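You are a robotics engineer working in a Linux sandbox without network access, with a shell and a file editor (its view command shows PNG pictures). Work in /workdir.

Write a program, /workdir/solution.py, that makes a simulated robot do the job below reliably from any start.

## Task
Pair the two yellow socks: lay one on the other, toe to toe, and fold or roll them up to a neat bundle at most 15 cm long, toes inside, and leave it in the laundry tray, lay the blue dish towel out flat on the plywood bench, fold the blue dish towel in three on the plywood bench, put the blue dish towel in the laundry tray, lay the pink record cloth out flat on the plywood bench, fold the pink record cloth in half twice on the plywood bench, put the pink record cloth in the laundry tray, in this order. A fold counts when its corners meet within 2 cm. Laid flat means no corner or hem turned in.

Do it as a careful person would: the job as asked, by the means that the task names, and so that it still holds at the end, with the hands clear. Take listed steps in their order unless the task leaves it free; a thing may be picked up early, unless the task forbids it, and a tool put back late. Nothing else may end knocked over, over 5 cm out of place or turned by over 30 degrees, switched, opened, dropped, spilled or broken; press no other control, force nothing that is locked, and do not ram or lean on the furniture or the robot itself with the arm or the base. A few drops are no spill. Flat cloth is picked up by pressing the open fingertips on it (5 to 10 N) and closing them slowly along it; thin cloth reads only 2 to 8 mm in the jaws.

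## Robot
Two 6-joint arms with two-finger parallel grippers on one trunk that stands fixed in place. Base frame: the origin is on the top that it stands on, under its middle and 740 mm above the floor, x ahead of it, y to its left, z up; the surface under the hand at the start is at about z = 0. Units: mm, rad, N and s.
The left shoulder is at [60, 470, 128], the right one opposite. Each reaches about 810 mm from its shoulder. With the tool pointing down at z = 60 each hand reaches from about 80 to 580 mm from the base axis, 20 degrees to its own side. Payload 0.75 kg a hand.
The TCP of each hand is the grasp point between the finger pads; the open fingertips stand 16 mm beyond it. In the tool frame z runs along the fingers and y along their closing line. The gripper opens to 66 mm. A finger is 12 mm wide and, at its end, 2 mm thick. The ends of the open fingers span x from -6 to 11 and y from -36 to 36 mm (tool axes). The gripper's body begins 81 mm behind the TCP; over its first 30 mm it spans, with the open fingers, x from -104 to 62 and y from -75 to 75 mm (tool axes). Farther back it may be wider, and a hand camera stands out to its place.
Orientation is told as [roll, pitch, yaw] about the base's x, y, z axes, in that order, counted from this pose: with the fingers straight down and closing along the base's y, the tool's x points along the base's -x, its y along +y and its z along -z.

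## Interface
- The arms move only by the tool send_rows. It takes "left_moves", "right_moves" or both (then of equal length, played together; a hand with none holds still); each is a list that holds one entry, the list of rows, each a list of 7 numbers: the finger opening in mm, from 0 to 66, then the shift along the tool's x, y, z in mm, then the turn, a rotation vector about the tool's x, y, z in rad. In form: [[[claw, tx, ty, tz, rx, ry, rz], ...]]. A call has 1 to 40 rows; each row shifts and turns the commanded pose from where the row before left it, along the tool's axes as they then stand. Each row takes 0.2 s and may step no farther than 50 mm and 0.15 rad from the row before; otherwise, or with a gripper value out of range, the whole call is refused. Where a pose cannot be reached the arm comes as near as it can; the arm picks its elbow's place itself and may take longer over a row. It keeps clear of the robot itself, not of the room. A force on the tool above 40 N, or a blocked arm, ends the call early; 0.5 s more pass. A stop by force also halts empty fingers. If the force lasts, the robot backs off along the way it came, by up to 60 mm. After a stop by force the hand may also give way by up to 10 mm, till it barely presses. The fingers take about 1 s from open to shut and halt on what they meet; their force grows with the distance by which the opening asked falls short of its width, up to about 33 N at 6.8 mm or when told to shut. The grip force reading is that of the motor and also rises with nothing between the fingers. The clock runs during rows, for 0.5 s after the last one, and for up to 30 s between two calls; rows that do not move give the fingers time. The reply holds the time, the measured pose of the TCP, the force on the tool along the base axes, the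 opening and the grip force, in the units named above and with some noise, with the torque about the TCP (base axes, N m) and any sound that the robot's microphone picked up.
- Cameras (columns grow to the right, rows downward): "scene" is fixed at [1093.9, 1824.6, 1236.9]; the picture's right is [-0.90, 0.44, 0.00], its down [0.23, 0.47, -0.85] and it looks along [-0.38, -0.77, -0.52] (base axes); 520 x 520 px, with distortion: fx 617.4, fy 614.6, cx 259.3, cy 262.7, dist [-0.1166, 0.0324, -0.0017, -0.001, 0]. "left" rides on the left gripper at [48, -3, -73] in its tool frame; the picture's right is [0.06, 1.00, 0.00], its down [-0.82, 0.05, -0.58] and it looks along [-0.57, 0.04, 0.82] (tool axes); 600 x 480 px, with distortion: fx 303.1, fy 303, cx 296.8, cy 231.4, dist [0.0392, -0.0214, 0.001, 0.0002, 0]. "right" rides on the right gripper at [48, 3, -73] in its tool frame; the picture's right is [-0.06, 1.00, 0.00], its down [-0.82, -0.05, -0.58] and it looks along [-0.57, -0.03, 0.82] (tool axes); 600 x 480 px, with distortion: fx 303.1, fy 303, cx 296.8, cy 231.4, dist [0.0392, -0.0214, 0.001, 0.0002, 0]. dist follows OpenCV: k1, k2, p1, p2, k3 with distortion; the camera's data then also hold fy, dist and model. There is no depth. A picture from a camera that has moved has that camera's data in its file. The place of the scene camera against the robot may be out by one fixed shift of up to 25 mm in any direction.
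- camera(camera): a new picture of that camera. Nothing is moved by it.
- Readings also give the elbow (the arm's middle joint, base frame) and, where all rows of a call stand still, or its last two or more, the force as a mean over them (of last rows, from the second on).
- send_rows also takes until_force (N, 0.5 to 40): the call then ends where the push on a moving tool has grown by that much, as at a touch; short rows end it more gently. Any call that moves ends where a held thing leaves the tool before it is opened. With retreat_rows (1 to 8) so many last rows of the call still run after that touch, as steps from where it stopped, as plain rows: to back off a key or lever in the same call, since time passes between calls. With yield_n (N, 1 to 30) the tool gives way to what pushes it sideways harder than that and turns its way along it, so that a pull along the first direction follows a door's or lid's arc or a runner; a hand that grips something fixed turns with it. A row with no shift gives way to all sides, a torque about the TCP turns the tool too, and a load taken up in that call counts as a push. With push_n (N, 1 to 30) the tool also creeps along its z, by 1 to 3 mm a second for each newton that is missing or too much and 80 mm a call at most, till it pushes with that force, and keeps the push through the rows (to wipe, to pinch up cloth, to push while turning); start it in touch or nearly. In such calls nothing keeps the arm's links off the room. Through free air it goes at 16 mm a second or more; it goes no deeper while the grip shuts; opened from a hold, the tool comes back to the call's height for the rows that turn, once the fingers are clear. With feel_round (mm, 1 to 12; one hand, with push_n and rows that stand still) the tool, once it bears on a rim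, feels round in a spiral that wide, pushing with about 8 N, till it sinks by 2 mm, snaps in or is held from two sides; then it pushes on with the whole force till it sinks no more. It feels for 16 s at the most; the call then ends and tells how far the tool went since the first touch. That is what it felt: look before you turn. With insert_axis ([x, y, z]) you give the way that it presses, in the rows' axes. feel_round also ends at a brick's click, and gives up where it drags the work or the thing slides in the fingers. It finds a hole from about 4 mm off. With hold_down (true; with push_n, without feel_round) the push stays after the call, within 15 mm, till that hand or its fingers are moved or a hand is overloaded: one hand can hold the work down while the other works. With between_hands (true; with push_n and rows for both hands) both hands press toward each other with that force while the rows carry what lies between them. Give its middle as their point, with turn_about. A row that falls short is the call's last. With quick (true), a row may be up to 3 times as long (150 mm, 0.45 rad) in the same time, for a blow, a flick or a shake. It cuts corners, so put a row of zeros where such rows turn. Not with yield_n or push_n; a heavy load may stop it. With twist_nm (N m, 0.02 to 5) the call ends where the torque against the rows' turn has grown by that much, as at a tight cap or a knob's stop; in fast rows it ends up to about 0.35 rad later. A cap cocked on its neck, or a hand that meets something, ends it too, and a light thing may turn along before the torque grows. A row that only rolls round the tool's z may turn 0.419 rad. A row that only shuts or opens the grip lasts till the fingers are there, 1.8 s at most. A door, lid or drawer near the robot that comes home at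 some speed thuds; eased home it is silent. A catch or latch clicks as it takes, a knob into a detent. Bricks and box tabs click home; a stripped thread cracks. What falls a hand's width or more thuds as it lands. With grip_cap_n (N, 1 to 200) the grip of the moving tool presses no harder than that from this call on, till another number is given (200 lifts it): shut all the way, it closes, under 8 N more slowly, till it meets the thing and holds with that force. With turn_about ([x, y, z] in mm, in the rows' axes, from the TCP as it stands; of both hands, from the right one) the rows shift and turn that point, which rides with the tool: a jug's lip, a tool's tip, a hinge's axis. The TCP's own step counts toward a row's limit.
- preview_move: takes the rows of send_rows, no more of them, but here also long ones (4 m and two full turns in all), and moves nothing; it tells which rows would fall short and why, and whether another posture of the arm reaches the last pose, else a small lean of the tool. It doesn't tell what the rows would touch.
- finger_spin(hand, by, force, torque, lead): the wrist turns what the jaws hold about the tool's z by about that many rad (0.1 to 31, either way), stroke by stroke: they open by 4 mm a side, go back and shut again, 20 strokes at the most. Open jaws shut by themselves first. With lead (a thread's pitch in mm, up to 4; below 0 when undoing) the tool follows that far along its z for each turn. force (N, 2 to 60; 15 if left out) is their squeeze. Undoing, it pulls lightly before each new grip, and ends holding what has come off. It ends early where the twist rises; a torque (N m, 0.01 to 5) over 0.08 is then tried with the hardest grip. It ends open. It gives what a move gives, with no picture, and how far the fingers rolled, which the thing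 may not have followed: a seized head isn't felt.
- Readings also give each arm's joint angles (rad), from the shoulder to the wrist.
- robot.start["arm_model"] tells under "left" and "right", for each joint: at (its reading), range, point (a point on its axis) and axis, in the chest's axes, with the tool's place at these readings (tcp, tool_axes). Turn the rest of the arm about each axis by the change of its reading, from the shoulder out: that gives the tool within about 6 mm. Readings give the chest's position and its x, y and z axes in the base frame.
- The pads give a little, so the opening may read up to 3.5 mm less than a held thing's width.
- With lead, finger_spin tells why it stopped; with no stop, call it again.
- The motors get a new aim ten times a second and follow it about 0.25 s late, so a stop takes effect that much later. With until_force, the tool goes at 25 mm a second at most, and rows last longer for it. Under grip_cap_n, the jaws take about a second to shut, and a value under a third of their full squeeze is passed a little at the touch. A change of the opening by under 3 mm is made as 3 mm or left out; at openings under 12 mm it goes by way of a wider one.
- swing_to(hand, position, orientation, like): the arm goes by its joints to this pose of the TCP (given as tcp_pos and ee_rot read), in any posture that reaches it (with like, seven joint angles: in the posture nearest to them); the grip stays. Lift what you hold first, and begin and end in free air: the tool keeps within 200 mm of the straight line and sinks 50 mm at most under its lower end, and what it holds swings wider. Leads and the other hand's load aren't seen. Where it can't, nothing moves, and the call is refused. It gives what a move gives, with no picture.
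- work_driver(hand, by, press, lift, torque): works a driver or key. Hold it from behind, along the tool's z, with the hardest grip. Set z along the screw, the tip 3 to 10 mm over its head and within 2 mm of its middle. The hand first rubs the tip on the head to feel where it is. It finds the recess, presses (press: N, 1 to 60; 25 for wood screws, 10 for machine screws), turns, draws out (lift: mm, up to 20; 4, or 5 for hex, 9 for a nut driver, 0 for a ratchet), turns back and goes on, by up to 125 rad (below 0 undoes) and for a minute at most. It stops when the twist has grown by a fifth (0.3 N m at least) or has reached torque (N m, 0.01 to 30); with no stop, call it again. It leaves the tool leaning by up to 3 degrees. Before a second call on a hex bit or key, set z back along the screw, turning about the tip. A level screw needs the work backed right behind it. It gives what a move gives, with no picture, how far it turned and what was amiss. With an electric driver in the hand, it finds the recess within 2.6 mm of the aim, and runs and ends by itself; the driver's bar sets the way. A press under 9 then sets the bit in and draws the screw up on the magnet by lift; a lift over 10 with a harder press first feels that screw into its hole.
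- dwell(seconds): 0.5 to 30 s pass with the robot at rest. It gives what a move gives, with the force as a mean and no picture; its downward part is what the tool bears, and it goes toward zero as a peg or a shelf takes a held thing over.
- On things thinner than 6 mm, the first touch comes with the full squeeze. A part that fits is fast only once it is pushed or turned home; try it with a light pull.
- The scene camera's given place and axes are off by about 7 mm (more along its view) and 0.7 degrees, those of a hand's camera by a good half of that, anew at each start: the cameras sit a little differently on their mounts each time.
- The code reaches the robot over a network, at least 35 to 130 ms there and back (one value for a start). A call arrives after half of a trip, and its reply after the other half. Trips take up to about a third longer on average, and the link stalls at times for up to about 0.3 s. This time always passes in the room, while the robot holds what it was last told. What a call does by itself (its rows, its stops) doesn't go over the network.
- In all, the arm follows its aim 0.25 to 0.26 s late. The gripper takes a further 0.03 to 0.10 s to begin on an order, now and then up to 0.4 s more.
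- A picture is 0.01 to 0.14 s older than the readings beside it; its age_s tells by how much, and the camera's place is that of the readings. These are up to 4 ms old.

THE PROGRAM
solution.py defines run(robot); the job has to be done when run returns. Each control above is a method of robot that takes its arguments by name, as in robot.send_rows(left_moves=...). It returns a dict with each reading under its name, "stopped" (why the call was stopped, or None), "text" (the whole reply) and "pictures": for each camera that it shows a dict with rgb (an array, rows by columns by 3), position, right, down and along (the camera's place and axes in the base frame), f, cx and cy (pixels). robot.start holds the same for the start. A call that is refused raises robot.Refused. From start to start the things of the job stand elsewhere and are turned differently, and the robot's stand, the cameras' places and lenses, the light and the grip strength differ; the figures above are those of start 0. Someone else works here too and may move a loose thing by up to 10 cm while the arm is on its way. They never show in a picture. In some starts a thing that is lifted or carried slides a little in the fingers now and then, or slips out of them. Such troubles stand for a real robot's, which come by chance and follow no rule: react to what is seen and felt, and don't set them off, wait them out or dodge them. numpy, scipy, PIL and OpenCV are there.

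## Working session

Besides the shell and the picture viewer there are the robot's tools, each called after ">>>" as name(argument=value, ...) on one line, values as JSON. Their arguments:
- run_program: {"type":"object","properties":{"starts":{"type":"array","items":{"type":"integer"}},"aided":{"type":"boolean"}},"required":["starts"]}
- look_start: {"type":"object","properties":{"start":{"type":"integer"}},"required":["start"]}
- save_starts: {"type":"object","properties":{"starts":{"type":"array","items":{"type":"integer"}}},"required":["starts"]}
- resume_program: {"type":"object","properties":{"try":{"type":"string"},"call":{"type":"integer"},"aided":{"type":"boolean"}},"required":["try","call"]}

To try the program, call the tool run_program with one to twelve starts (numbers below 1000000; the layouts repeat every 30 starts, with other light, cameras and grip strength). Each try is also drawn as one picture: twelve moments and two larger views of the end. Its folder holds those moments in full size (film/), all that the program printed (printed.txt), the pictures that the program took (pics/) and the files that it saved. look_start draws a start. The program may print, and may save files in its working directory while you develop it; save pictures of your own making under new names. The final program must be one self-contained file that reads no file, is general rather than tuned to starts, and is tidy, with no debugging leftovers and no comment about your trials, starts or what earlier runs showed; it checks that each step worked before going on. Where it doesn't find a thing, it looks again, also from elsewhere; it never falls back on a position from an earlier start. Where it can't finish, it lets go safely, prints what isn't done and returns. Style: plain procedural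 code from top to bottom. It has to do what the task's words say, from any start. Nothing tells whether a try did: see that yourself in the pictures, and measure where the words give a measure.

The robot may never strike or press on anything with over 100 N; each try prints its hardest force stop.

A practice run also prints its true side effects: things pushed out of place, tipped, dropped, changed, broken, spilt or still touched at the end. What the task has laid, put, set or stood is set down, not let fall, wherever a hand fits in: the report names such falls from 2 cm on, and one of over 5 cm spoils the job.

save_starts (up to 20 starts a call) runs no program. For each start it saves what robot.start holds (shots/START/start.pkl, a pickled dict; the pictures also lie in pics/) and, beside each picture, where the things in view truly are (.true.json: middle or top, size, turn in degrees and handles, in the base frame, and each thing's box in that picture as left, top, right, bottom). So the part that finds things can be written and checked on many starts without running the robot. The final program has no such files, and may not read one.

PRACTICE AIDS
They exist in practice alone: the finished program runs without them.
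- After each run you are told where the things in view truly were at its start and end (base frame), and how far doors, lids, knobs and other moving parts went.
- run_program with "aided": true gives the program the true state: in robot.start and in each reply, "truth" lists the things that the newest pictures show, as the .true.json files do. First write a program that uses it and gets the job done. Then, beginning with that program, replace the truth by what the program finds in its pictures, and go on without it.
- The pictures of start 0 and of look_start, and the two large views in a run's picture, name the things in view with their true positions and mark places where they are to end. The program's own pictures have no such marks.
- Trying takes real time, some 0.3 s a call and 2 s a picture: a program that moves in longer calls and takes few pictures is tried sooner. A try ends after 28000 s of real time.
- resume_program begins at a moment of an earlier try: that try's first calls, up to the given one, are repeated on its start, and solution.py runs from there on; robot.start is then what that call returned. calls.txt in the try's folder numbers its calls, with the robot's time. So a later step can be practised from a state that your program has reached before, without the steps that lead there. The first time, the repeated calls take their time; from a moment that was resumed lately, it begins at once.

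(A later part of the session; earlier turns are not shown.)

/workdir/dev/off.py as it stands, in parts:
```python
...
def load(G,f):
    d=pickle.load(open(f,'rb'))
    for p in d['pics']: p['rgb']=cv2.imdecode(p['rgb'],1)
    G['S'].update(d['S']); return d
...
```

```bash
cd /workdir/dev; cat x17.py; echo ------; cat x16.py; echo ------; cat x_common.py; echo ------; cat z_dev.py; echo ------; cat g_run.py; echo -----; cat build.py; echo ----; cat ed.py
```

```text
def main(robot):
    key, pics = restore(robot); D['cap'] = S['last']['time_s'] + 170
    t = xy(truth('blue')['centre'])
    if t[1] < -150: dump('right', t, vec(300, 40)); overview(); dump('left', xy(truth('blue')['centre']), in_tray(-85, 30))
    shape, way, left = find('pink', overview(), 6.0)[0], vec(1, 0), vec(0, 1)
    is_folded(shape, IN_HALF, (left - way, -left - way), 60)
    shape = fold_over(shape, way); is_folded(shape, IN_FOUR, [left - way], 60)
    shape = lift_into_tray(shape, way); log('RES done', lies_in_tray(shape), is_folded(shape, IN_FOUR, [-left - way], 60))
------
TURN = dict(L=0.0, N=-np.pi / 2, F=np.pi / 2, S=np.pi)
def close_up(shape):
    at = box_of(shape, vec(1, 0))[0, 1]; way = vec(0.707, -0.707)
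    look({'left': pose(at - 25 * way, 60, -np.pi / 4)}); look({'left': pose(at - 45 * way, 50, -np.pi / 4, 0.7 * way)}); note('closeup', 'pink')
def trials(shape, order):
    now = 0.0
    for n, v in enumerate(order):
        turn = wrap(TURN[v] - now + 0.01) - 0.01; now = TURN[v]; real = n == len(order) - 1
        if n or turn:
            slide(shape['centre'], turned(axis_of(shape, vec(0, 1)), -turn / 2), (vec(310, 45 if real else -40), turn / 2))
            shape = find('pink', overview(0), 7.0)[0]
        judge(f'size before {v}', shape)
        if real:
            shape = put_in_tray(shape, *RECORD_CLOTH['place'], 1, 4.5, 42)
        else:
            grip, behind = end_grip(shape, vec(0, -1), 42); turn = wrap(-np.pi / 2 - angle_of(grip[1])); way = vec(0, 1)
            if take(shape, {'left': grip}, {'left': turn}, 62, 20, 4.5):
                peek('scooped', ['left']); note('scooped', 'pink')
                goal = grip[0] + 175 * way; place = leaning_back('left', moved_to('left', goal, 14, turn), way)
                set_down([{'left': pose(goal - d * way, z, place[3], place[4:]), 'speed': 150} for d, z in ((125, 70), (75, 70), (15, 32))], {'left': place}, 44)
            shape = find('pink', overview(100), 7.0)[0]
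        judge(f"size after {v} {size_of(shape).round()} {shape['area'] / size_of(shape).prod():.2f}", shape)
        if size_of(shape)[1] > 175: break
    return shape
def pack_job(k, shape):
    TUNE['back'] = -40
    for attempt in range(3):
        shape = fold_in_half(square_up(flatten(RECORD_CLOTH, shape)[0]))
        if has_size(shape, ((120, 245), (150, 290))):
            shape = fold_over(shape); judge('size pack', shape)
            if size_of(shape)[1] < 160:
                close_up(shape); shape = trials(shape, ('LNF', 'NLF', 'FLN', 'LFN', 'NFL', 'FNL')[k % 6]); log('RES done p', S['last']['time_s']); return
def main(robot):
    s, pics = setup(robot); D['cap'] = 500
    layouts = (3, 6, 8, 10, 11, 14, 16, 19, 20, 21, 22, 23); k = layouts.index(s) if s in layouts else 0; log('RES', s)
    clear_socks()
    dump('right', xy(truth('blue')['centre']), vec(300, 30)); overview(); dump('left', xy(truth('blue')['centre']), in_tray(-85, 30))
    pack_job(k, find('pink', look_at(xy(truth('pink')['centre'])), 8.0)[0])
------

import traceback
TUNE = dict(back=45, tries=2, more=1)
RNG = np.random.default_rng(int(time.time() * 1000) % 100000)
def probe(tag, grips, top):
    if top or not grips or not D['truth']: return
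    snap(list(grips)[0]); allc = np.array([c for n, v in D['truth'].items() if 'cloth' in n or 'towel' in n for t in v for c in t['own_corners']])
    out = []
    for h, (at, inward) in grips.items():
        d = allc[:, :2] - at; near = np.argsort(np.linalg.norm(d + 50 * inward, axis=1))[:2]
        out.append(h[0] + ' ' + ' '.join(f"({-d[k] @ inward:.0f},{d[k] @ across(inward):.0f},{allc[k, 2]:.0f})" for k in near if norm(d[k] + 50 * inward) < 70))
    log('RES probe', tag, *out)
def run(robot):
    try: main(robot)
    except Exception: log(traceback.format_exc()); log('RES crashed', traceback.format_exc().split('\n')[-2]); print('crashed, see log')
    log('RES end wall', time.strftime('%H:%M:%S'))
def setup(robot):
    begin(robot); keep_truth(robot.start)
    pics = survey(); calibrate(pics); learn_bench(pics); keep('survey', pics); find_tray(pics)
    return int(np.argmin([norm(vec(*c) - xy(truth('laundry')['centre'])) for c in REF])), pics
def corners(name): return np.array(truth(name)['own_corners'])
def xy(t): return vec(*t[:2])
def state(h): return f"{S['last'][h+'_opening']}/{S['last'][h+'_gripper_force']}"
def note(tag, name):
    log('RES', tag, 'view', len(D['pics']), 't', S['last']['time_s'], *[f"{np.array(t['own_corners']).astype(int).tolist()} open {t['lies_open']} top {t['top_z']} size {t.get('size')}" for n, v in D['truth'].items() if name in n for t in v])
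def judge(tag, shape):
    box = box_of(shape, vec(1, 0)); c = box.reshape(4, 2)
    off = [(xy(p) - min(c, key=lambda q: norm(q - xy(p)))).round(0).astype(int).tolist() for p in corners(shape['colour'])]
    note(f"{tag} sides {np.array(sides_of(box)).round(0).tolist()} off {off}", shape['colour'])
def dump(h, p, goal, z=50):
    T = stance(h, p, bearing(h, p)); travel({h: raised(T, 110)}); sweep_up({h: T}, {h: vec(0, 0)}, 60, 40, 0, 7)
    carry({h: pose(p, 260, S['aim'][h][3]), 'speed': 400}, {h: pose(goal, 300, 0), 'speed': 400}, {h: pose(goal, z, 0), 'speed': 300}); let_go([h], 60)
def clear_socks():
    for t in list(D['truth']['yellow sock']):
        p = (xy(t['neck']) + xy(t['own_corners'][1])) / 2 if t['lies_open'] > 0.9 else xy(t['centre']); dump('left', p, in_tray(85, 90))
def restore(robot):
    import base64
    key = min(STATE, key=lambda k: norm(STATE[k][1] - vec(*robot.start['left_tcp_pos'], *robot.start['right_tcp_pos'])) + abs(STATE[k][2] - robot.start['time_s']))
    old, D['truth'], D['n0'], pics = pickle.loads(base64.b64decode(STATE[key][0])); log('RES restored', key, 'wall', time.strftime('%H:%M:%S'))
    for p in pics: p['rgb'] = cv2.imdecode(p['rgb'], 1)
    S.clear(); S.update(old); S.update(robot=robot, last=robot.start)
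    f = np.full((480, 600), 255, np.uint8)
    for o in FINGER_OUTLINES: cv2.fillPoly(f, [np.array(o)], 0)
    S['free'] = dict(left=f, right=f); return key, pics
def peek(tag, hands=HANDS):
    for h in hands:
        D['k'] = D.get('k', 0) + 1
        im = np.ascontiguousarray(snap(h)['rgb'][60:330, 130:460, ::-1])
        cv2.putText(im, f"{tag} {h[0]} {state(h)} z{where(h)[2]:.0f}", (3, 14), 0, 0.5, (0, 0, 255), 1); cv2.imwrite(f"p{D['k']:03d}.png", im)
------

import time, pickle
np.set_printoptions(precision=2, suppress=True, linewidth=200)
D = dict(n=0, t=time.time(), f=open('log.txt', 'w'), pics=[], truth={})
def log(*a):
    print(*a, file=D['f'], flush=True)
KNOWN=('time_s','left_','right_','chest','left joints','right joints')
def trace_move(hands, sent, n):
    r = S['last']; D['n'] += 1
    log(f"[{D['n']}] rows={n} t={r['time_s']} real={time.time()-D['t']:.0f} {r['stopped'] or ''}", *[l for l in r['text'].split('\n') if not l.startswith(KNOWN)],
        *[f"| {h[0]} {where(h)[:3].round(0)} {where(h)[3:]} lag{(read_pose(h)[0]-sent[h][0]).round(0)} Fz={r[h+'_contact_force'][2]} op={r[h+'_opening']}/{r[h+'_gripper_force']}" for h in hands])
    keep_truth(r)
    if r['time_s'] > D.get('cap', 1e9): raise SystemError('time cap')
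def keep_truth(r):
    for t in r.get('truth') or []:
        D['truth'].setdefault(t['name'], [])
    seen = {}
    for t in r.get('truth') or []: seen.setdefault(t['name'], []).append(t)
    D['truth'].update(seen)
def trace_snap(hand, r):
    D['n'] += 1; keep_truth(r); log(f"[{D['n']}] cam {hand}")
def truth(name, k=0):
    return [v for n, v in D['truth'].items() if name in n][0][k]
def tlog(name):
    for n, v in D['truth'].items():
        if name in n:
            for t in v: log('    TRUE', n, 'c', t['centre'], 'own', t['own_corners'], 'open', t['lies_open'], 'top', t['top_z'])
def keep(tag, pics):
    D['pics'].append(1)
    with open(f"v{len(D['pics']):03d}_{tag}.pkl", 'wb') as f:
        pickle.dump(dict(pics=[dict({k: v for k, v in p.items() if isinstance(k, str)}, rgb=cv2.imencode('.png', p['rgb'])[1]) for p in pics], truth=dict(D['truth']), n=D['n'], n0=D.get('n0', 0),
                     S={k: v for k, v in S.items() if k not in ('robot', 'last', 'free')}), f)
------


# ---------------------------------------------------------------- the job

def run(robot):
    to_do = ['the socks, paired, in the tray', 'the dish towel, folded, in the tray', 'the record cloth, folded, in the tray']
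    begin(robot)
    try:
        pics = survey()
        calibrate(pics)
        learn_bench(pics)
        find_tray(pics)
        heap = find(TOWEL['colour'], pics, 12.0)[0]['centre']
        park(RECORD_CLOTH, pics)
        pair_socks(overview(60))
        to_do.pop(0)
        fold_away(TOWEL, fold_towel, look_at(heap))
        to_do.pop(0)
        fold_away(RECORD_CLOTH, fold_record_cloth, look_at(PARKING))
    except (GiveUp, robot.Refused) as reason:
        print('Stopped: %s. Not done: %s.' % (reason, '; '.join(to_do)))
        put_down(HANDS)
    move({h: raised(S['aim'][h], 260) for h in HANDS}, {h: rest(h) for h in HANDS})
-----
import sys,pickle,numpy as np,glob,os,json,base64,re,cv2
parts=[a for a in sys.argv[1:] if '=' not in a]
if len(parts)==1: parts='a_arm b_cam d_see c_hand e_cloth f_sock z_dev x_common'.split()+parts
opt=dict(a.split('=',1) for a in sys.argv[1:] if '=' in a)
src=''.join(open(f'/workdir/dev/{p}.py').read() for p in parts)
src+='\nREF='+open('/workdir/dev/ref.json').read()+'\n'
if 'state' in opt:
    st={}
    for key in opt['state'].split(','):
        run,v=key.split(':'); f=sorted(glob.glob(f'/workdir/runs/{run}/v*.pkl'))[int(v)-1 if int(v)>0 else int(v)]
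        d=pickle.load(open(f,'rb')); n=d['n']+d.get('n0',0)
        t=[float(l.split()[1]) for l in open(f'/workdir/runs/{run}/calls.txt') if l.split()[0]==str(n)]
        st[key]=(base64.b64encode(pickle.dumps((d['S'],d['truth'],n,[]))),np.r_[d['S']['sent']['left'][0],d['S']['sent']['right'][0]].round().tolist(),t[0]); print(key,'resume at call',n,t)
    src+='STATE='+repr(st)+'\n'
if 'tune' in opt: src+='TUNE.update('+opt['tune']+')\n'
open('/workdir/solution.py','w').write(src)
----
def sub(f,a,b,n=1):
    s=open(f).read(); assert s.count(a)>=1,(f,a); open(f,'w').write(s.replace(a,b) if n==0 else s.replace(a,b,n))
def cut(f,a,b,new):
    s=open(f).read(); i=s.index(a); j=s.index(b,i); open(f,'w').write(s[:i]+new+s[j:])
a_,b_,c,d,e,f,g='a_arm.py','b_cam.py','c_hand.py','d_see.py','e_cloth.py','f_sock.py','g_run.py'
```

```bash
cd /workdir/dev; cat f_sock.py
```

```text
# ---------------------------------------------------------------- the socks

SOCK_DEPTH, PAIR_DEPTH, SOCK_HEIGHT = 40.0, 46.0, 5.0
NEAR_LANE, FAR_LANE = 175.0, 390.0


def find_socks(pics):
    """The socks, told apart even where they just touch; one patch only where they overlap."""
    found = find('yellow', pics, SOCK_HEIGHT, 2)
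    if sum(s['area'] for s in found) < 30000 and len(found) == 1:
        found = find('yellow', survey(), SOCK_HEIGHT, 2)
    whole = found[0]
    room = ndimage.distance_transform_edt(whole['mask']) * CELL
    for waist in range(6, 34, 3) if len(found) == 1 and whole['area'] > 33000 else ():
        labels, count = ndimage.label(room > waist)
        cores = 1 + np.argsort(-np.bincount(labels.ravel())[1:])[:2]
        if count > 1 and (labels == cores[1]).sum() > 30:
            first, second = (ndimage.distance_transform_edt(labels != k) for k in cores)
            return [{**whole, **shape_of(whole['mask'] & part, whole['known'])} for part in (first <= second, first > second)]
    return found


def ends_of(shape):
    """By hand, the end of a long thing on its side and the way from there into the thing; None for a heap."""
    line, body = shape['line'], GRID[shape['mask']]
    tips = [shape['centre']]
    for turn in range(3):
        tips.append(line[np.linalg.norm(line - tips[-1], axis=1).argmax()])
    if norm(tips[-1] - tips[-2]) < 260:
        return None
    ends = []
    for tip in sorted(tips[-2:], key=lambda p: -p[1]):
        near = body[np.linalg.norm(body - tip, axis=1) < 140]
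        inward = unit(near.mean(0) - tip)
        for turn in range(3):
            along = near @ inward - (near @ inward).min()
            first, second = (near[np.abs(along - depth) < 18].mean(0) for depth in (36, 80))
            inward = unit(second - first)
        ends.append((first - (first @ inward - (near @ inward).min()) * inward, inward))
    return dict(zip(HANDS, ends))


def deep_in(end, depth):
    return end[0] + depth * end[1], end[1]


def bend_of(shape):
    """The middle of a flat sock at its heel, and the way in which the heel juts out."""
    ends = ends_of(shape)
    normal = across(unit(ends['left'][0] - ends['right'][0]))
    off = (shape['line'] - ends['left'][0]) @ normal
    heel = np.abs(off).argmax()
    bulge = normal * np.sign(off[heel])
    return shape['line'][off * np.sign(off[heel]) > abs(off[heel]) - 6].mean(0) - 40 * bulge, bulge


def lies_across(sock):
    """Whether a sock lies stretched out from left to right."""
    ends = ends_of(sock)
    return bool(ends) and ends['left'][0][1] - ends['right'][0][1] > 265 and 18000 < sock['area'] < 34000


def is_flat(sock, slack=0.0):
    """Whether a sock lies stretched out from left to right, with no twist in it."""
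    if not lies_across(sock) or sock['area'] < 23500 - 500 * slack:
        return False
    room = ndimage.distance_transform_edt(sock['mask']) * CELL
    labels = ndimage.label(room > 25 - slack)[0]
    cores = [set(labels[np.linalg.norm(GRID - deep_in(end, 55)[0], axis=-1) < 25]) - {0} for end in ends_of(sock).values()]
    return bool(cores[0] & cores[1])


def ribbing(pic, end):
    """How clearly a picture shows lengthwise ribs, about 8 mm apart, near the end of a sock."""
    steps = np.arange(-32, 32) * 0.8
    along, over = np.meshgrid(*[np.fft.fftfreq(64, 0.8)] * 2, indexing='ij')
    ribs = (np.abs(np.hypot(along, over) - 0.125) < 0.03) & (np.abs(along) < 0.7 * np.abs(over))
    peaks = []
    for depth in (18, 32):
        flat = end[0] + (depth + steps[:, None, None]) * end[1] + steps[None, :, None] * across(end[1])
        u, v = project(pic, np.dstack([flat, np.full((64, 64), SOCK_HEIGHT)]))
        rgb = cv2.remap(pic['rgb'].astype(np.float32), u, v, cv2.INTER_LINEAR) + 2
        grey = np.log(rgb[..., :2].sum(-1))
        inside = ndimage.binary_erosion(likeness(cv2.GaussianBlur(rgb, (0, 0), 2), pic['hand'], 'yellow') > 0, iterations=3)
        fine = np.clip(grey - cv2.GaussianBlur(grey, (0, 0), 3), -0.05, 0.05) * inside
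        peaks.append(np.abs(np.fft.fft2(fine * np.outer(np.hanning(64), np.hanning(64))))[ribs].max())
    return max(peaks)


def toe_hand(sock):
    """The hand on whose side the toe lies: the other end shows the ribs of the cuff."""
    ends = ends_of(sock)
    views = stances({h: deep_in(end, 25) for h, end in ends.items()}, dict.fromkeys(HANDS, 0.0))
    ribs = {pic['hand']: ribbing(pic, ends[pic['hand']]) for pic in look({h: backed(p, 150) for h, p in views.items()})}
    t = min(D['truth']['yellow sock'], key=lambda t: norm(xy(t['centre']) - sock['centre']))  #DEV
    log('RES ribs', {h: round(float(v), 1) for h, v in ribs.items()}, 'true toe', min(HANDS, key=lambda h: norm(ends[h][0] - xy(t['own_corners'][0]))))  #DEV
    return min(ribs, key=ribs.get)


def cuff_of(sock):
    """The end of a sock that shows the ribs of the cuff, however it lies; None if none does."""
    if ends_of(sock):
        return ends_of(sock)[other(toe_hand(sock))]
    pic, line = look_at(sock['centre'])[0], sock['line']
    ends = np.array([(line[i], across(unit(line[(i + 8) % len(line)] - line[i - 8]))) for i in range(0, len(line), 5)])
    ribs = ndimage.uniform_filter1d([ribbing(pic, end) for end in ends], 5, mode='wrap')
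    at, inward = ndimage.uniform_filter1d(ends, 5, axis=0, mode='wrap')[ribs.argmax()]
    log('RES cuff', at, inward, ribs.max().round(1), np.median(ribs).round(1))  #DEV
    return (at, unit(inward)) if ribs.max() > 8.5 else None


def move_sock(sock, goals, bulge, z):
    """Lifts a sock by both ends and lays them on the goals, turning it over if its heel should jut the other way."""
    ends = ends_of(sock)
    over = np.pi * np.sign(bulge[0]) * (bend_of(sock)[1] @ bulge < 0)
    turns = {h: wrap(angle_of(goals[h][1]) - angle_of(ends[h][1])) - SIDE[h] * over for h in HANDS}
    grips = {h: off_rim(deep_in(ends[h], SOCK_DEPTH), 58) for h in HANDS}
    if None in grips.values():
        trail_sock(sock, FAR_LANE, 'left')
        return False
    if not take(sock, grips, turns, 58, top=15):
        return False
    depths = {h: norm(grips[h][0] - ends[h][0]) for h in HANDS}
    places = {h: moved_to(h, deep_in(goals[h], depths[h])[0], z, turns[h]) for h in HANDS}

    def stage(off, height):
        return {h: raised(shifted(p, off * bulge), z + height) for h, p in places.items()}
    legs = [{**stage(off, height), 'speed': 150} for off, height in ((85, 100), (50, 55), (8, 16))]
    if not set_down(hoist(stage(100, 140)) + [{'rows': 2}] + legs, places, 34):
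        return False
    stroke({h: deep_in(goals[h], depths[h] + 15) for h in HANDS}, z)
    return True


def trail_sock(sock, lane, side, shun=None):
    """Draws a sock out along a lane toward a hand's side: by its cuff, or by a tip away from the places to shun."""
    cuff = cuff_of(sock) if shun is None else None
    grip = cuff and off_rim(deep_in(cuff, SOCK_DEPTH))
    if not grip or min(effort(h, grip) for h in HANDS) == np.inf:
        grip = best_tip(sock, HANDS, shun or ())[1]
    hand = 'left' if effort('left', grip) < 2 else handier(grip)
    goal = vec(lane, SIDE[side] * (min(215, tray_edge() - 40) if hand == side else 145))
    trail(sock, hand, grip, goal, vec(0, 385 * SIDE[side]), 315)
    return goal


def gap_between(a, b):
    """How far each cell of the second patch lies from the first."""
    return ndimage.distance_transform_edt(~a['mask'])[b['mask']] * CELL


def stack_socks(pics):
    """Lays one sock flat in the middle of the bench and the other on it, toe to toe; returns the pair and its toe side."""
    toe, last, slack = None, vec(0, 0), 0.0
    for attempt in attempts(24):
        socks = sorted(find_socks(pics), key=lambda s: (is_flat(s, slack) and s['centre'][0] > NEAR_LANE + 60, s['centre'][0]))
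        base, second = socks[-1], socks[0]
        shun = [last] if attempt % 4 == 3 else None
        note(f"socks {[(int(s['area']), is_flat(s, slack), s['centre'].round(0).tolist()) for s in socks]} toe {toe}", 'sock')  #DEV
        if len(socks) == 1:
            lane = FAR_LANE if base['line'][:, 0].min() < NEAR_LANE + 30 else NEAR_LANE
            toe, last = None, trail_sock(base, lane, 'left', [last])
        elif not is_flat(base, slack):
            toe, last, slack = None, trail_sock(base, FAR_LANE, 'left', shun), slack + 2
        else:
            toe = toe or toe_hand(base)
            ends, (bend, bulge) = ends_of(base), bend_of(base)
            middle = (ends['left'][0] + ends['right'][0]) / 2
            turn = wrap(np.pi / 2 - angle_of(ends['left'][0] - ends['right'][0]))
            goal = vec(FAR_LANE - 40 * np.sign(bulge[0]), min(40 * SIDE[toe], tray_edge() - 225))
            if norm(goal - middle) + 100 * abs(turn) > (60 if gap_between(base, second).min() > 30 else 25):
                goals = {h: (goal + turned(at - middle, turn), turned(inward, turn)) for h, (at, inward) in ends.items()}
                toe = toe if move_sock(base, goals, turned(bulge, turn), 8) else None
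            elif not lies_across(second) or toe_hand(second) != toe:
                last = trail_sock(second, NEAR_LANE, other(toe), shun)
            elif move_sock(second, ends, bulge, 12):
                pair = find('yellow', overview(), 8.0)[0]
                note(f"paired {pair['area']} {base['area']} {(gap_between(base, pair) > 22).sum() * 4}", 'sock')  #DEV
                if lies_on(pair, base):
                    return pair, toe
                toe = None
        pics = overview(60)
    raise GiveUp('the socks do not lie on each other')


def lies_on(pair, base):
    """Whether two socks together cover little more than the lower one did."""
    return ends_of(pair) is not None and (gap_between(base, pair) > 22).sum() * CELL ** 2 < 600


def fold_socks(pair, toe):
    """Folds the feet onto the legs and the cuffs over the feet; returns the bundle, or what came of it."""
    for attempt in range(4):
        ends = ends_of(pair)
        if not ends:
            break
        grip, cuff = deep_in(ends[toe], PAIR_DEPTH), ends[other(toe)][0]
        leg = unit(cuff - bend_of(pair)[0])
        turn = wrap(angle_of(leg) - angle_of(grip[1]))
        if take(pair, {toe: grip}, {toe: turn}, 64, 15, 4.0):
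            flip({toe: moved_to(toe, cuff - (PAIR_DEPTH + 40) * leg, 20, turn)}, 40)
        pair = find('yellow', overview(), 14.0)[0]
        note(f"foot folded {size_of(pair)}", 'sock')  #DEV
    for attempt in range(4):
        width, length = size_of(pair)
        if not (width < 125 and 175 < length < 255):
            break
        grip, behind = end_grip(pair, -leg, PAIR_DEPTH)
        hand = other(toe)
        if take(pair, {hand: grip}, {hand: 0.0}, 64, 25, 4.0):
            goal = grip[0] + (behind - PAIR_DEPTH + 18) * grip[1]
            if flip({hand: moved_to(hand, goal, 28)}, 40):
                stroke({hand: (goal - 18 * grip[1], -grip[1])}, 30)
        pair = find('yellow', overview(), 22.0)[0]
        note(f"bundle {size_of(pair)}", 'sock')  #DEV
    return pair


def is_bundle(shape):
    width, length = size_of(shape)
    return width < 122 and length < 140 and np.linalg.norm(shape['line'][:, None] - shape['line'], axis=-1).max() < 152


def pair_socks(pics):
    """Makes a bundle of the socks and puts it in the tray; begins anew where a step comes out badly."""
    for attempt in attempts(6):
        pair, toe = stack_socks(pics)
        bundle = fold_socks(pair, toe)
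        if is_bundle(bundle):
            bundle = put_in_tray(bundle, 85, 92, 15.0, 50)
            note(f"in tray {size_of(bundle)} {beyond_rim(bundle['line'], S['tray']).max():.0f}", 'sock')  #DEV
            if is_bundle(bundle) and lies_in_tray(bundle):
                return
        pics = survey()
    raise GiveUp('the socks do not stay in a bundle')
```

```bash
cd /workdir/dev; python3 build.py x17 state=028_start126:16
```

```text
028_start126:16 resume at call 115 [150.9]
```

>>> resume_program(try="028_start126", call=115, aided=true)

```text
start 126: the program ran to its end; ended at 316 s after 119 calls; force stops 0; side effects: none; picture: runs/040_start126/film.png
truly, at the start (base frame, mm): wash tray top [464.0, 410.0, 4.0], turned 85.0 degrees; yellow sock middle [526.0, 46.0, 3.0], its own corners (two of the hem, then the upper outer ends) [[635.0, 196.0, 6.0], [452.0, 85.0, 2.0], [464.0, -139.0, 3.0], [539.0, -130.0, 6.0]], the middle of its top edge [548.0, 67.0, 2.0], 100% lying open; yellow sock middle [158.0, 211.0, 14.0], its own corners (two of the hem, then the upper outer ends) [[106.0, 230.0, 7.0], [214.0, 196.0, 1.0], [221.0, 246.0, 2.0], [221.0, 182.0, 13.0]], the middle of its top edge [129.0, 195.0, 22.0], 38% lying open; blue dish towel middle [578.0, -303.0, 24.0], its own corners [[550.0, -447.0, 1.0], [510.0, -336.0, 1.0], [518.0, -180.0, 1.0], [544.0, -315.0, 45.0]], 21% lying open; plywood bench top [310.0, 50.0, 0.0], turned 90.0 degrees; pink record cloth middle [339.0, -301.0, 15.0], its own corners [[437.0, -355.0, 1.0], [380.0, -302.0, 1.0], [311.0, -188.0, 1.0], [304.0, -273.0, 19.0]], 33% lying open; laundry tray middle [464.0, 410.0, 18.0], turned 85.0 degrees
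truly, at the end (base frame, mm): wash tray top [459.0, 402.0, 4.0], turned 85.0 degrees; yellow sock middle [563.0, 461.0, 16.0], its own corners (two of the hem, then the upper outer ends) [[574.0, 489.0, 5.0], [517.0, 426.0, 5.0], [576.0, 461.0, 6.0], [607.0, 451.0, 6.0]], the middle of its top edge [583.0, 437.0, 43.0], 37% lying open; yellow sock middle [550.0, 485.0, 33.0], its own corners (two of the hem, then the upper outer ends) [[496.0, 472.0, 12.0], [583.0, 508.0, 17.0], [535.0, 512.0, 12.0], [589.0, 524.0, 21.0]], the middle of its top edge [552.0, 456.0, 32.0], 30% lying open; blue dish towel middle [386.0, 429.0, 29.0], its own corners [[392.0, 342.0, 5.0], [396.0, 439.0, 5.0], [446.0, 432.0, 5.0], [349.0, 409.0, 74.0]], 18% lying open; plywood bench top [310.0, 50.0, 0.0], turned 90.0 degrees; pink record cloth middle [542.0, 322.0, 10.0], its own corners [[489.0, 304.0, 5.0], [494.0, 265.0, 5.0], [479.0, 270.0, 8.0], [485.0, 266.0, 23.0]], 25% lying open; laundry tray middle [459.0, 402.0, 18.0], turned 85.0 degrees; teal mailer left inner wall middle [300.0, -428.0, -168.0], turned to 0.0 degrees (shut 90.0, open 0.0)
truly, parts that move: teal mailer left inner wall turns from 90 (shut) to 0 (open) degrees: 0 at the start, 0 to 0 on the way, 0 at the end; teal mailer left wall top turns from 90 (shut) to 0 (open) degrees: 0 at the start, 0 to 0 on the way, 0 at the end; teal mailer left front ear turns from 90 (shut) to 0 (open) degrees: -0 at the start, -0 to -0 on the way, -0 at the end; teal mailer left outer wall turns from 90 (shut) to 0 (open) degrees: -0 at the start, -0 to -0 on the way, -0 at the end
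```

```bash
cd /workdir/runs; d=$(ls -d 040*|head -1); echo $d; grep -E "RES|Traceback|Error" $d/log.txt | cut -c1-260 | head -80; ls $d | head -60
```

```text
040_start126
RES restored 028_start126:16 wall 22:03:09
RES pinch 60 7 0 {'right': 'err=[1. 3.] z=5 F=13.4 -> 4.7/23.2 lean=[0. 0.] roll=0.000'}
RES lost {'right': '4.6/23.3'}
RES pinch 60 7 0 {'left': 'err=[ 1. -0.] z=9 F=16.8 -> 3.8/22.9 lean=[ 0. -0.] roll=0.000'}
RES size [132. 266.] fill 1.00 sides [[131.0, 130.0], [268.0, 261.0]] off [[6, -2], [10, -5], [12, 0], [13, 4]] view 4 t 187.0 [[228, 183, 2], [232, 180, 11], [234, -83, 10], [235, -79, 1]] open 0.51 top 11.0 size None
RES gap 7 [-1.  1.] view 5 t 189.1 [[228, 183, 2], [232, 180, 11], [234, -83, 10], [235, -79, 1]] open 0.51 top 11.0 size None
RES gapat 221.99998219177715 184.96989168700912 0.6976211216776352 -0.716466865384227 6.0
RES gap 6 [-1. -1.] view 6 t 191.2 [[228, 183, 2], [232, 180, 11], [234, -83, 10], [235, -79, 1]] open 0.51 top 11.0 size None
RES gapat 222.00003437426253 -83.03503940763551 0.6965922940396913 0.7174671940170699 6.0
RES overhang -472 [-0.  1.] view 7 t 193.3 [[228, 183, 2], [232, 180, 11], [234, -83, 10], [235, -79, 1]] open 0.51 top 11.0 size None
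RES overhang 24 [-0.04  1.  ] view 9 t 209.5 [[310, -313, 2], [314, -316, 11], [323, -579, -10], [326, -569, -17]] open 0.51 top 11.0 size None
RES overhang 29 [-0.03  1.  ] view 11 t 217.9 [[315, -318, 2], [320, -321, 11], [327, -572, -26], [329, -562, -29]] open 0.5 top 11.0 size None
RES fold [[443.0, -566.0], [313.0, -553.0], [435.0, -316.0], [306.0, -319.0]] here -553.0 264 view 11 t 217.9 [[315, -318, 2], [320, -321, 11], [327, -572, -26], [329, -562, -29]] open 0.5 top 11.0 size None
RES gripped [-1.1   2.43  0.35 -0.02 -0.02  0.02] 10.0/21.4
RES over [-6. -6.] depth 26 view 11 t 228.3 [[315, -323, 2], [320, -326, 11], [317, -419, 91], [327, -428, 89]] open 0.28 top 95.0 size None
RES down {'right': array([ 0., -2.,  3.])}
RES size [134.18 136.68] fill 0.98 sides [[131.0, 129.0], [137.0, 133.0]] off [[10, -8], [12, -10], [13, 2], [13, -7]] view 13 t 234.4 [[315, -324, 1], [317, -326, 2], [318, -314, 1], [318, -323, 10]] open 0.27 top 18.0 size None
RES gap 10 [-1.  1.] view 14 t 236.1 [[315, -324, 1], [317, -326, 2], [318, -314, 1], [318, -323, 10]] open 0.27 top 18.0 size None
RES gapat 304.9070583064726 -316.00000283195106 0.7168187609018613 -0.6972595374923655 7.0
RES tray (array([458., 410.]), np.float64(-5.0)) 0.83 [464.0, 410.0, 18.0] 85.0
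RES wall 2.8/23.1 [ 3.22 -0.65  5.36 -0.    0.01 -0.  ]
RES tray (array([342.,  56.]), np.float64(1.0)) 0.78 [348.0, 54.0, 18.0] 91.0
RES overhang -169 [1.   0.01] view 19 t 258.4 [[315, -324, 1], [317, -326, 2], [318, -314, 1], [318, -323, 10]] open 0.27 top 18.0 size None
RES overhang 21 [-0.01  1.  ] view 21 t 270.3 [[323, -574, -8], [325, -574, -5], [314, -572, -4], [322, -573, 1]] open 0.27 top 14.0 size None
RES overhang 31 [0. 1.] view 23 t 278.3 [[328, -560, -31], [330, -566, -26], [320, -568, -23], [327, -575, -17]] open 0.25 top 12.0 size None
RES gripped [-1.26  1.   -0.76 -0.02 -0.    0.01] 6.6/7.4
RES scooped view 23 t 285.1 [[341, -561, -22], [348, -570, -22], [325, -595, 2], [331, -595, 16]] open 0.25 top 16.0 size None
RES down {'right': array([-0.,  0.,  1.])}
RES wall 2.8/23.4 [ 2.46 -1.89  3.45  0.    0.01  0.  ]
RES tray (array([454., 402.]), np.float64(-5.0)) 0.82 [459.0, 402.0, 18.0] 85.0
RES size [130. 132.] fill 0.96 sides [[122.0, 130.0], [128.0, 128.0]] off [[12, 44], [17, 5], [2, 10], [8, 6]] view 28 t 313.5 [[489, 304, 5], [494, 265, 5], [479, 270, 8], [485, 266, 23]] open 0.25 top 26.0 size None
RES gap 14 [-1. -1.] view 29 t 315.6 [[489, 304, 5], [494, 265, 5], [479, 270, 8], [485, 266, 23]] open 0.25 top 26.0 size None
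RES gapat 476.7006859130549 260.00039552213116 0.6893856171489287 0.7243945536912949 11.0
RES done True True
RES end wall 22:15:53
calls.txt
film
film.png
log.txt
p001.png
p002.png
p003.png
pics
printed.txt
solution.py
v001_look.pkl
v002_look.pkl
v003_look.pkl
v004_find.pkl
v005_look.pkl
v006_look.pkl
v007_look.pkl
v008_look.pkl
v009_find.pkl
v010_look.pkl
v011_find.pkl
v012_look.pkl
v013_find.pkl
v014_look.pkl
v015_look.pkl
v016_look.pkl
v017_look.pkl
v018_look.pkl
v019_find.pkl
v020_look.pkl
v021_find.pkl
v022_look.pkl
v023_find.pkl
v024_look.pkl
v025_look.pkl
v026_look.pkl
v027_look.pkl
v028_find.pkl
v029_look.pkl
```

View /workdir/runs/040_start126/film.png

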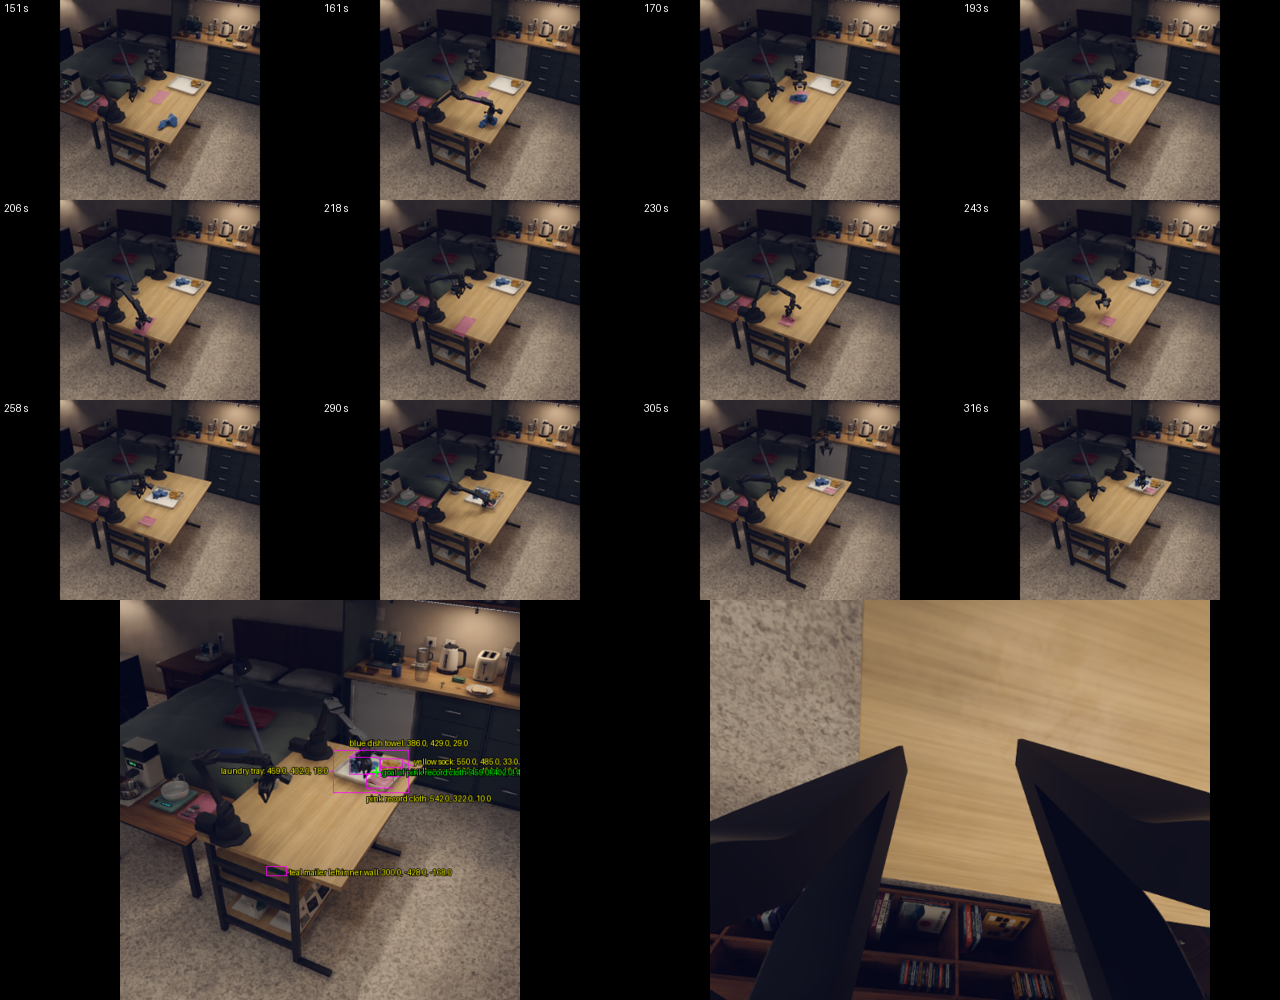

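```bash
cd /workdir/dev; cat rv.py; cat cu.py; cd /workdir/runs/040_start126; sed -n '/RES overhang 31/,/RES size \[130/p' log.txt | cut -c1-250
```

```text
"""rv.py colour half RUN_startS:view,... : raw first picture crop + mosaic round the thing"""
import sys,glob,pickle; sys.path.insert(0,'/workdir/dev')
import mos; from off import *
name=sys.argv[1]; h=float(sys.argv[2]); ims=[]
for a in sys.argv[4:]:
    run,sel=a.split(':')
    for v in sel.split(','):
        f=glob.glob(f'/workdir/runs/{run}/v{int(v):03d}*.pkl')[0]
        c=[t for n,v in pickle.load(open(f,"rb"))["truth"].items() if name in n for t in v][0]["centre"]
        ims.append(mos.one(f,name,int(sys.argv[3]),[max(c[0]-h,-38),max(c[1]-h,-598),c[0]+h,c[1]+h]))
tile(ims,min(len(ims),max(1,1900//ims[0].shape[1])))
import sys,glob,re,pickle; sys.path.insert(0,'/workdir/dev')
from off import *
G=parts('a_arm','b_cam','d_see'); G['D']={}; ims=[]
for d in sorted(glob.glob('/workdir/runs/039_start*')+glob.glob('/workdir/runs/038_start*')):
    for l in open(d+'/log.txt'):
        if l.startswith('RES closeup'):
            v=int(re.search(r'view (\d+)',l).group(1))
            x=load(G,glob.glob(f'{d}/v{v-1:03d}*.pkl')[0]); pic=x['pics'][0]; free(G)
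            c=np.array([t for n,w in x['truth'].items() if 'pink' in n for t in w][0]['own_corners'])
            sp=max(np.linalg.norm(a-b) for a in c[:,:2] for b in c[:,:2])
            shape=G['patches']([pic],'pink',7.0)[0]; box=G['box_of'](shape,np.array([1.,0])); inw=G['unit'](box[1,0]-box[0,1])
            gap=G['corner_gap'](pic,shape,box[0,1],inw); rgb,cloth,top,tips=G['D']['cg']
            im=np.clip(rgb*(0.5+0.25*cloth+0.35*top)[...,None],0,255).astype(np.uint8); im=cv2.resize(im,None,fx=3,fy=3,interpolation=0)
            for t in tips: cv2.circle(im,(int((t[1]+60)*3),int((t[0]+25)*3)),4,(0,0,255),-1)
            for k in c: t=(k[:2]-box[0,1])@np.c_[inw,G['across'](inw)]; cv2.circle(im,(int((t[1]+60)*3),int((t[0]+25)*3)),4,(0,255,0),1)
            cv2.putText(im,'%s true %.0f seen %.0f'%(d[-3:],sp,gap),(3,14),0,0.5,(255,255,255),1); ims+= [im]
tile(ims,5)
RES overhang 31 [0. 1.] view 23 t 278.3 [[328, -560, -31], [330, -566, -26], [320, -568, -23], [327, -575, -17]] open 0.25 top 12.0 size None
[96] rows=5 t=280.0 real=580  | r [ 367. -593.  102.] [-0.02 -0.    1.35] lag[-2.  1. -7.] Fz=0.9 op=55.7/0.1
[97] rows=5 t=281.6 real=583  | r [ 367. -584.   -7.] [-0.01 -0.    1.35] lag[-2.  0. -4.] Fz=0.7 op=55.7/0.1
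[98] rows=3 t=282.7 real=587  | r [ 367. -554.   -5.] [-0.02 -0.01  1.37] lag[ -4.   1. -10.] Fz=-5.5 op=55.7/0.1
[99] rows=9 t=285.1 real=609  | r [ 368. -558.    2.] [-0.02 -0.    1.36] lag[ -6.   2. -11.] Fz=-3.5 op=6.6/7.4
[100] cam right
RES gripped [-1.26  1.   -0.76 -0.02 -0.    0.01] 6.6/7.4
[101] cam right
RES scooped view 23 t 285.1 [[341, -561, -22], [348, -570, -22], [325, -595, 2], [331, -595, 16]] open 0.25 top 16.0 size None
[102] rows=21 t=290.0 real=680  | r [429. -34.  16.] [ 0.01 -0.04  0.68] lag[ -3.  -1. -19.] Fz=-2.4 op=6.6/7.4
[103] rows=1 t=290.8 real=688  | r [432. -42.  19.] [ 0.   -0.03  0.68] lag[ -3.  -1. -21.] Fz=-3.1 op=6.5/7.0
RES down {'right': array([-0.,  0.,  1.])}
[104] rows=3 t=292.1 real=698  | r [436. -81.  81.] [ 0.01 -0.03  0.68] lag[  1.  -1. -19.] Fz=-1.8 op=24.5/0.0
[105] rows=6 t=293.9 real=704  | l [341. 212.  75.] [ 0.01  0.01 -0.  ] lag[ 2. -1.  5.] Fz=2.8 op=40.4/0.1 | r [ 272. -439.  255.] [ 0.3  -0.02 -0.  ] lag[ 2.  1. -5.] Fz=-0.8 op=40.2/0.2
[106] rows=4 t=295.2 real=706  | l [342. 212.  32.] [0.01 0.01 0.  ] lag[ 2. -2.  6.] Fz=3.7 op=40.4/0.1
[107] rows=7 t=297.6 real=716  | l [342. 212.  24.] [0.02 0.01 0.  ] lag[ 2. -1.  4.] Fz=2.5 op=2.8/23.4
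RES wall 2.8/23.4 [ 2.46 -1.89  3.45  0.    0.01  0.  ]
[108] rows=18 t=301.8 real=733  | l [472. 560.  24.] [-0.1   0.   -0.01] lag[ 0. -8.  3.] Fz=4.1 op=2.8/22.8
[109] rows=3 t=303.4 real=736  | l [470. 563.  69.] [-0.09 -0.03 -0.01] lag[ -2.  -4. -11.] Fz=-3.4 op=29.8/0.0
[110] rows=7 t=305.3 real=740  | l [424. 455. 361.] [ 1.57  0.12 -0.01] lag[-1. -0.  2.] Fz=-7.6 op=66.0/0.1
[111] cam left
[112] rows=9 t=307.7 real=747  | l [423. 344. 362.] [-1.57  0.12  0.  ] lag[-2. -2.  2.] Fz=-1.9 op=66.0/0.0
[113] cam left
RES tray (array([454., 402.]), np.float64(-5.0)) 0.82 [459.0, 402.0, 18.0] 85.0
[114] rows=9 t=310.9 real=754  | l [407. 459. 359.] [ 1.56  0.11 -0.01] lag[ 3. -2. -1.] Fz=1.4 op=66.0/0.0
[115] cam left
[116] rows=9 t=313.5 real=759  | l [403. 350. 361.] [-1.57  0.12  0.  ] lag[-1. -1.  2.] Fz=-8.4 op=66.0/0.0
[117] cam left
RES size [130. 132.] fill 0.96 sides [[122.0, 130.0], [128.0, 128.0]] off [[12, 44], [17, 5], [2, 10], [8, 6]] view 28 t 313.5 [[489, 304, 5], [494, 265, 5], [479, 270, 8], [485, 266, 23]] open 0.25 top 26.0 size None
```

```bash
cd /workdir/runs/040_start126; python3 - <<'E'
import cv2,numpy as np,pickle,glob
ims=[cv2.resize(cv2.imread(f'p00{k}.png'),(600,480)) for k in (1,2,3)]
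for v in (22,26,29):
    d=pickle.load(open(glob.glob(f'v{v:03d}*.pkl')[0],'rb')); ims.append(cv2.imdecode(d['pics'][0]['rgb'],1)[...,::-1])
cv2.imwrite('/workdir/pics/v.png',np.vstack([np.hstack(ims[:3]),np.hstack(ims[3:])]))
E
sed -n '/RES fold /,/RES size \[134/p' log.txt | cut -c1-200
```

```text
RES fold [[443.0, -566.0], [313.0, -553.0], [435.0, -316.0], [306.0, -319.0]] here -553.0 264 view 11 t 217.9 [[315, -318, 2], [320, -321, 11], [327, -572, -26], [329, -562, -29]] open 0.5 top 11.0 si
[52] rows=5 t=219.6 real=336  | r [ 364. -593.  104.] [ 0.01 -0.05  1.35] lag[-4.  2. -5.] Fz=1.6 op=55.6/0.1
[53] rows=5 t=221.2 real=338  | r [ 367. -584.   -5.] [ 0.02 -0.04  1.36] lag[-1. -0. -2.] Fz=1.9 op=55.6/0.1
[54] rows=3 t=222.3 real=341  | r [ 364. -551.   -7.] [ 0.01 -0.05  1.37] lag[ -4.   2. -11.] Fz=-5.2 op=55.6/0.1
[55] rows=9 t=224.7 real=353  | r [ 365. -556.    3.] [ 0.01 -0.06  1.37] lag[ -5.   5. -10.] Fz=-3.9 op=10.0/21.4
[56] cam right
RES gripped [-1.1   2.43  0.35 -0.02 -0.02  0.02] 10.0/21.4
[57] rows=15 t=228.3 real=376  | r [ 357. -414.   71.] [ 0.03 -0.   -0.35] lag[-5. -2. -4.] Fz=-0.9 op=10.4/22.3
[58] cam right
    drift right [-6. -6.] 0.98
RES over [-6. -6.] depth 26 view 11 t 228.3 [[315, -323, 2], [320, -326, 11], [317, -419, 91], [327, -428, 89]] open 0.28 top 95.0 size None
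[59] rows=3 t=229.5 real=384  | r [ 355. -362.   31.] [ 0.04  0.01 -0.7 ] lag[-5. -3. -3.] Fz=0.5 op=10.4/22.8
[60] rows=1 t=230.3 real=390  | r [ 360. -352.   18.] [ 0.04  0.01 -0.71] lag[-4. -5. -2.] Fz=0.5 op=10.4/22.1
RES down {'right': array([ 0., -2.,  3.])}
[61] rows=9 t=232.8 real=401  | r [ 359. -302.   80.] [ 0.03 -0.03 -0.02] lag[ -3.  -2. -13.] Fz=-3.7 op=24.4/0.2
[62] rows=5 t=234.4 real=403  | r [ 348. -435.  313.] [ 0.13 -0.03  0.  ] lag[ 3. -1. -8.] Fz=-4.6 op=66.0/0.1
[63] cam right
RES size [134.18 136.68] fill 0.98 sides [[131.0, 129.0], [137.0, 133.0]] off [[10, -8], [12, -10], [13, 2], [13, -7]] view 13 t 234.4 [[315, -324, 1], [317, -326, 2], [318, -314, 1], [318, -323, 10]]
```

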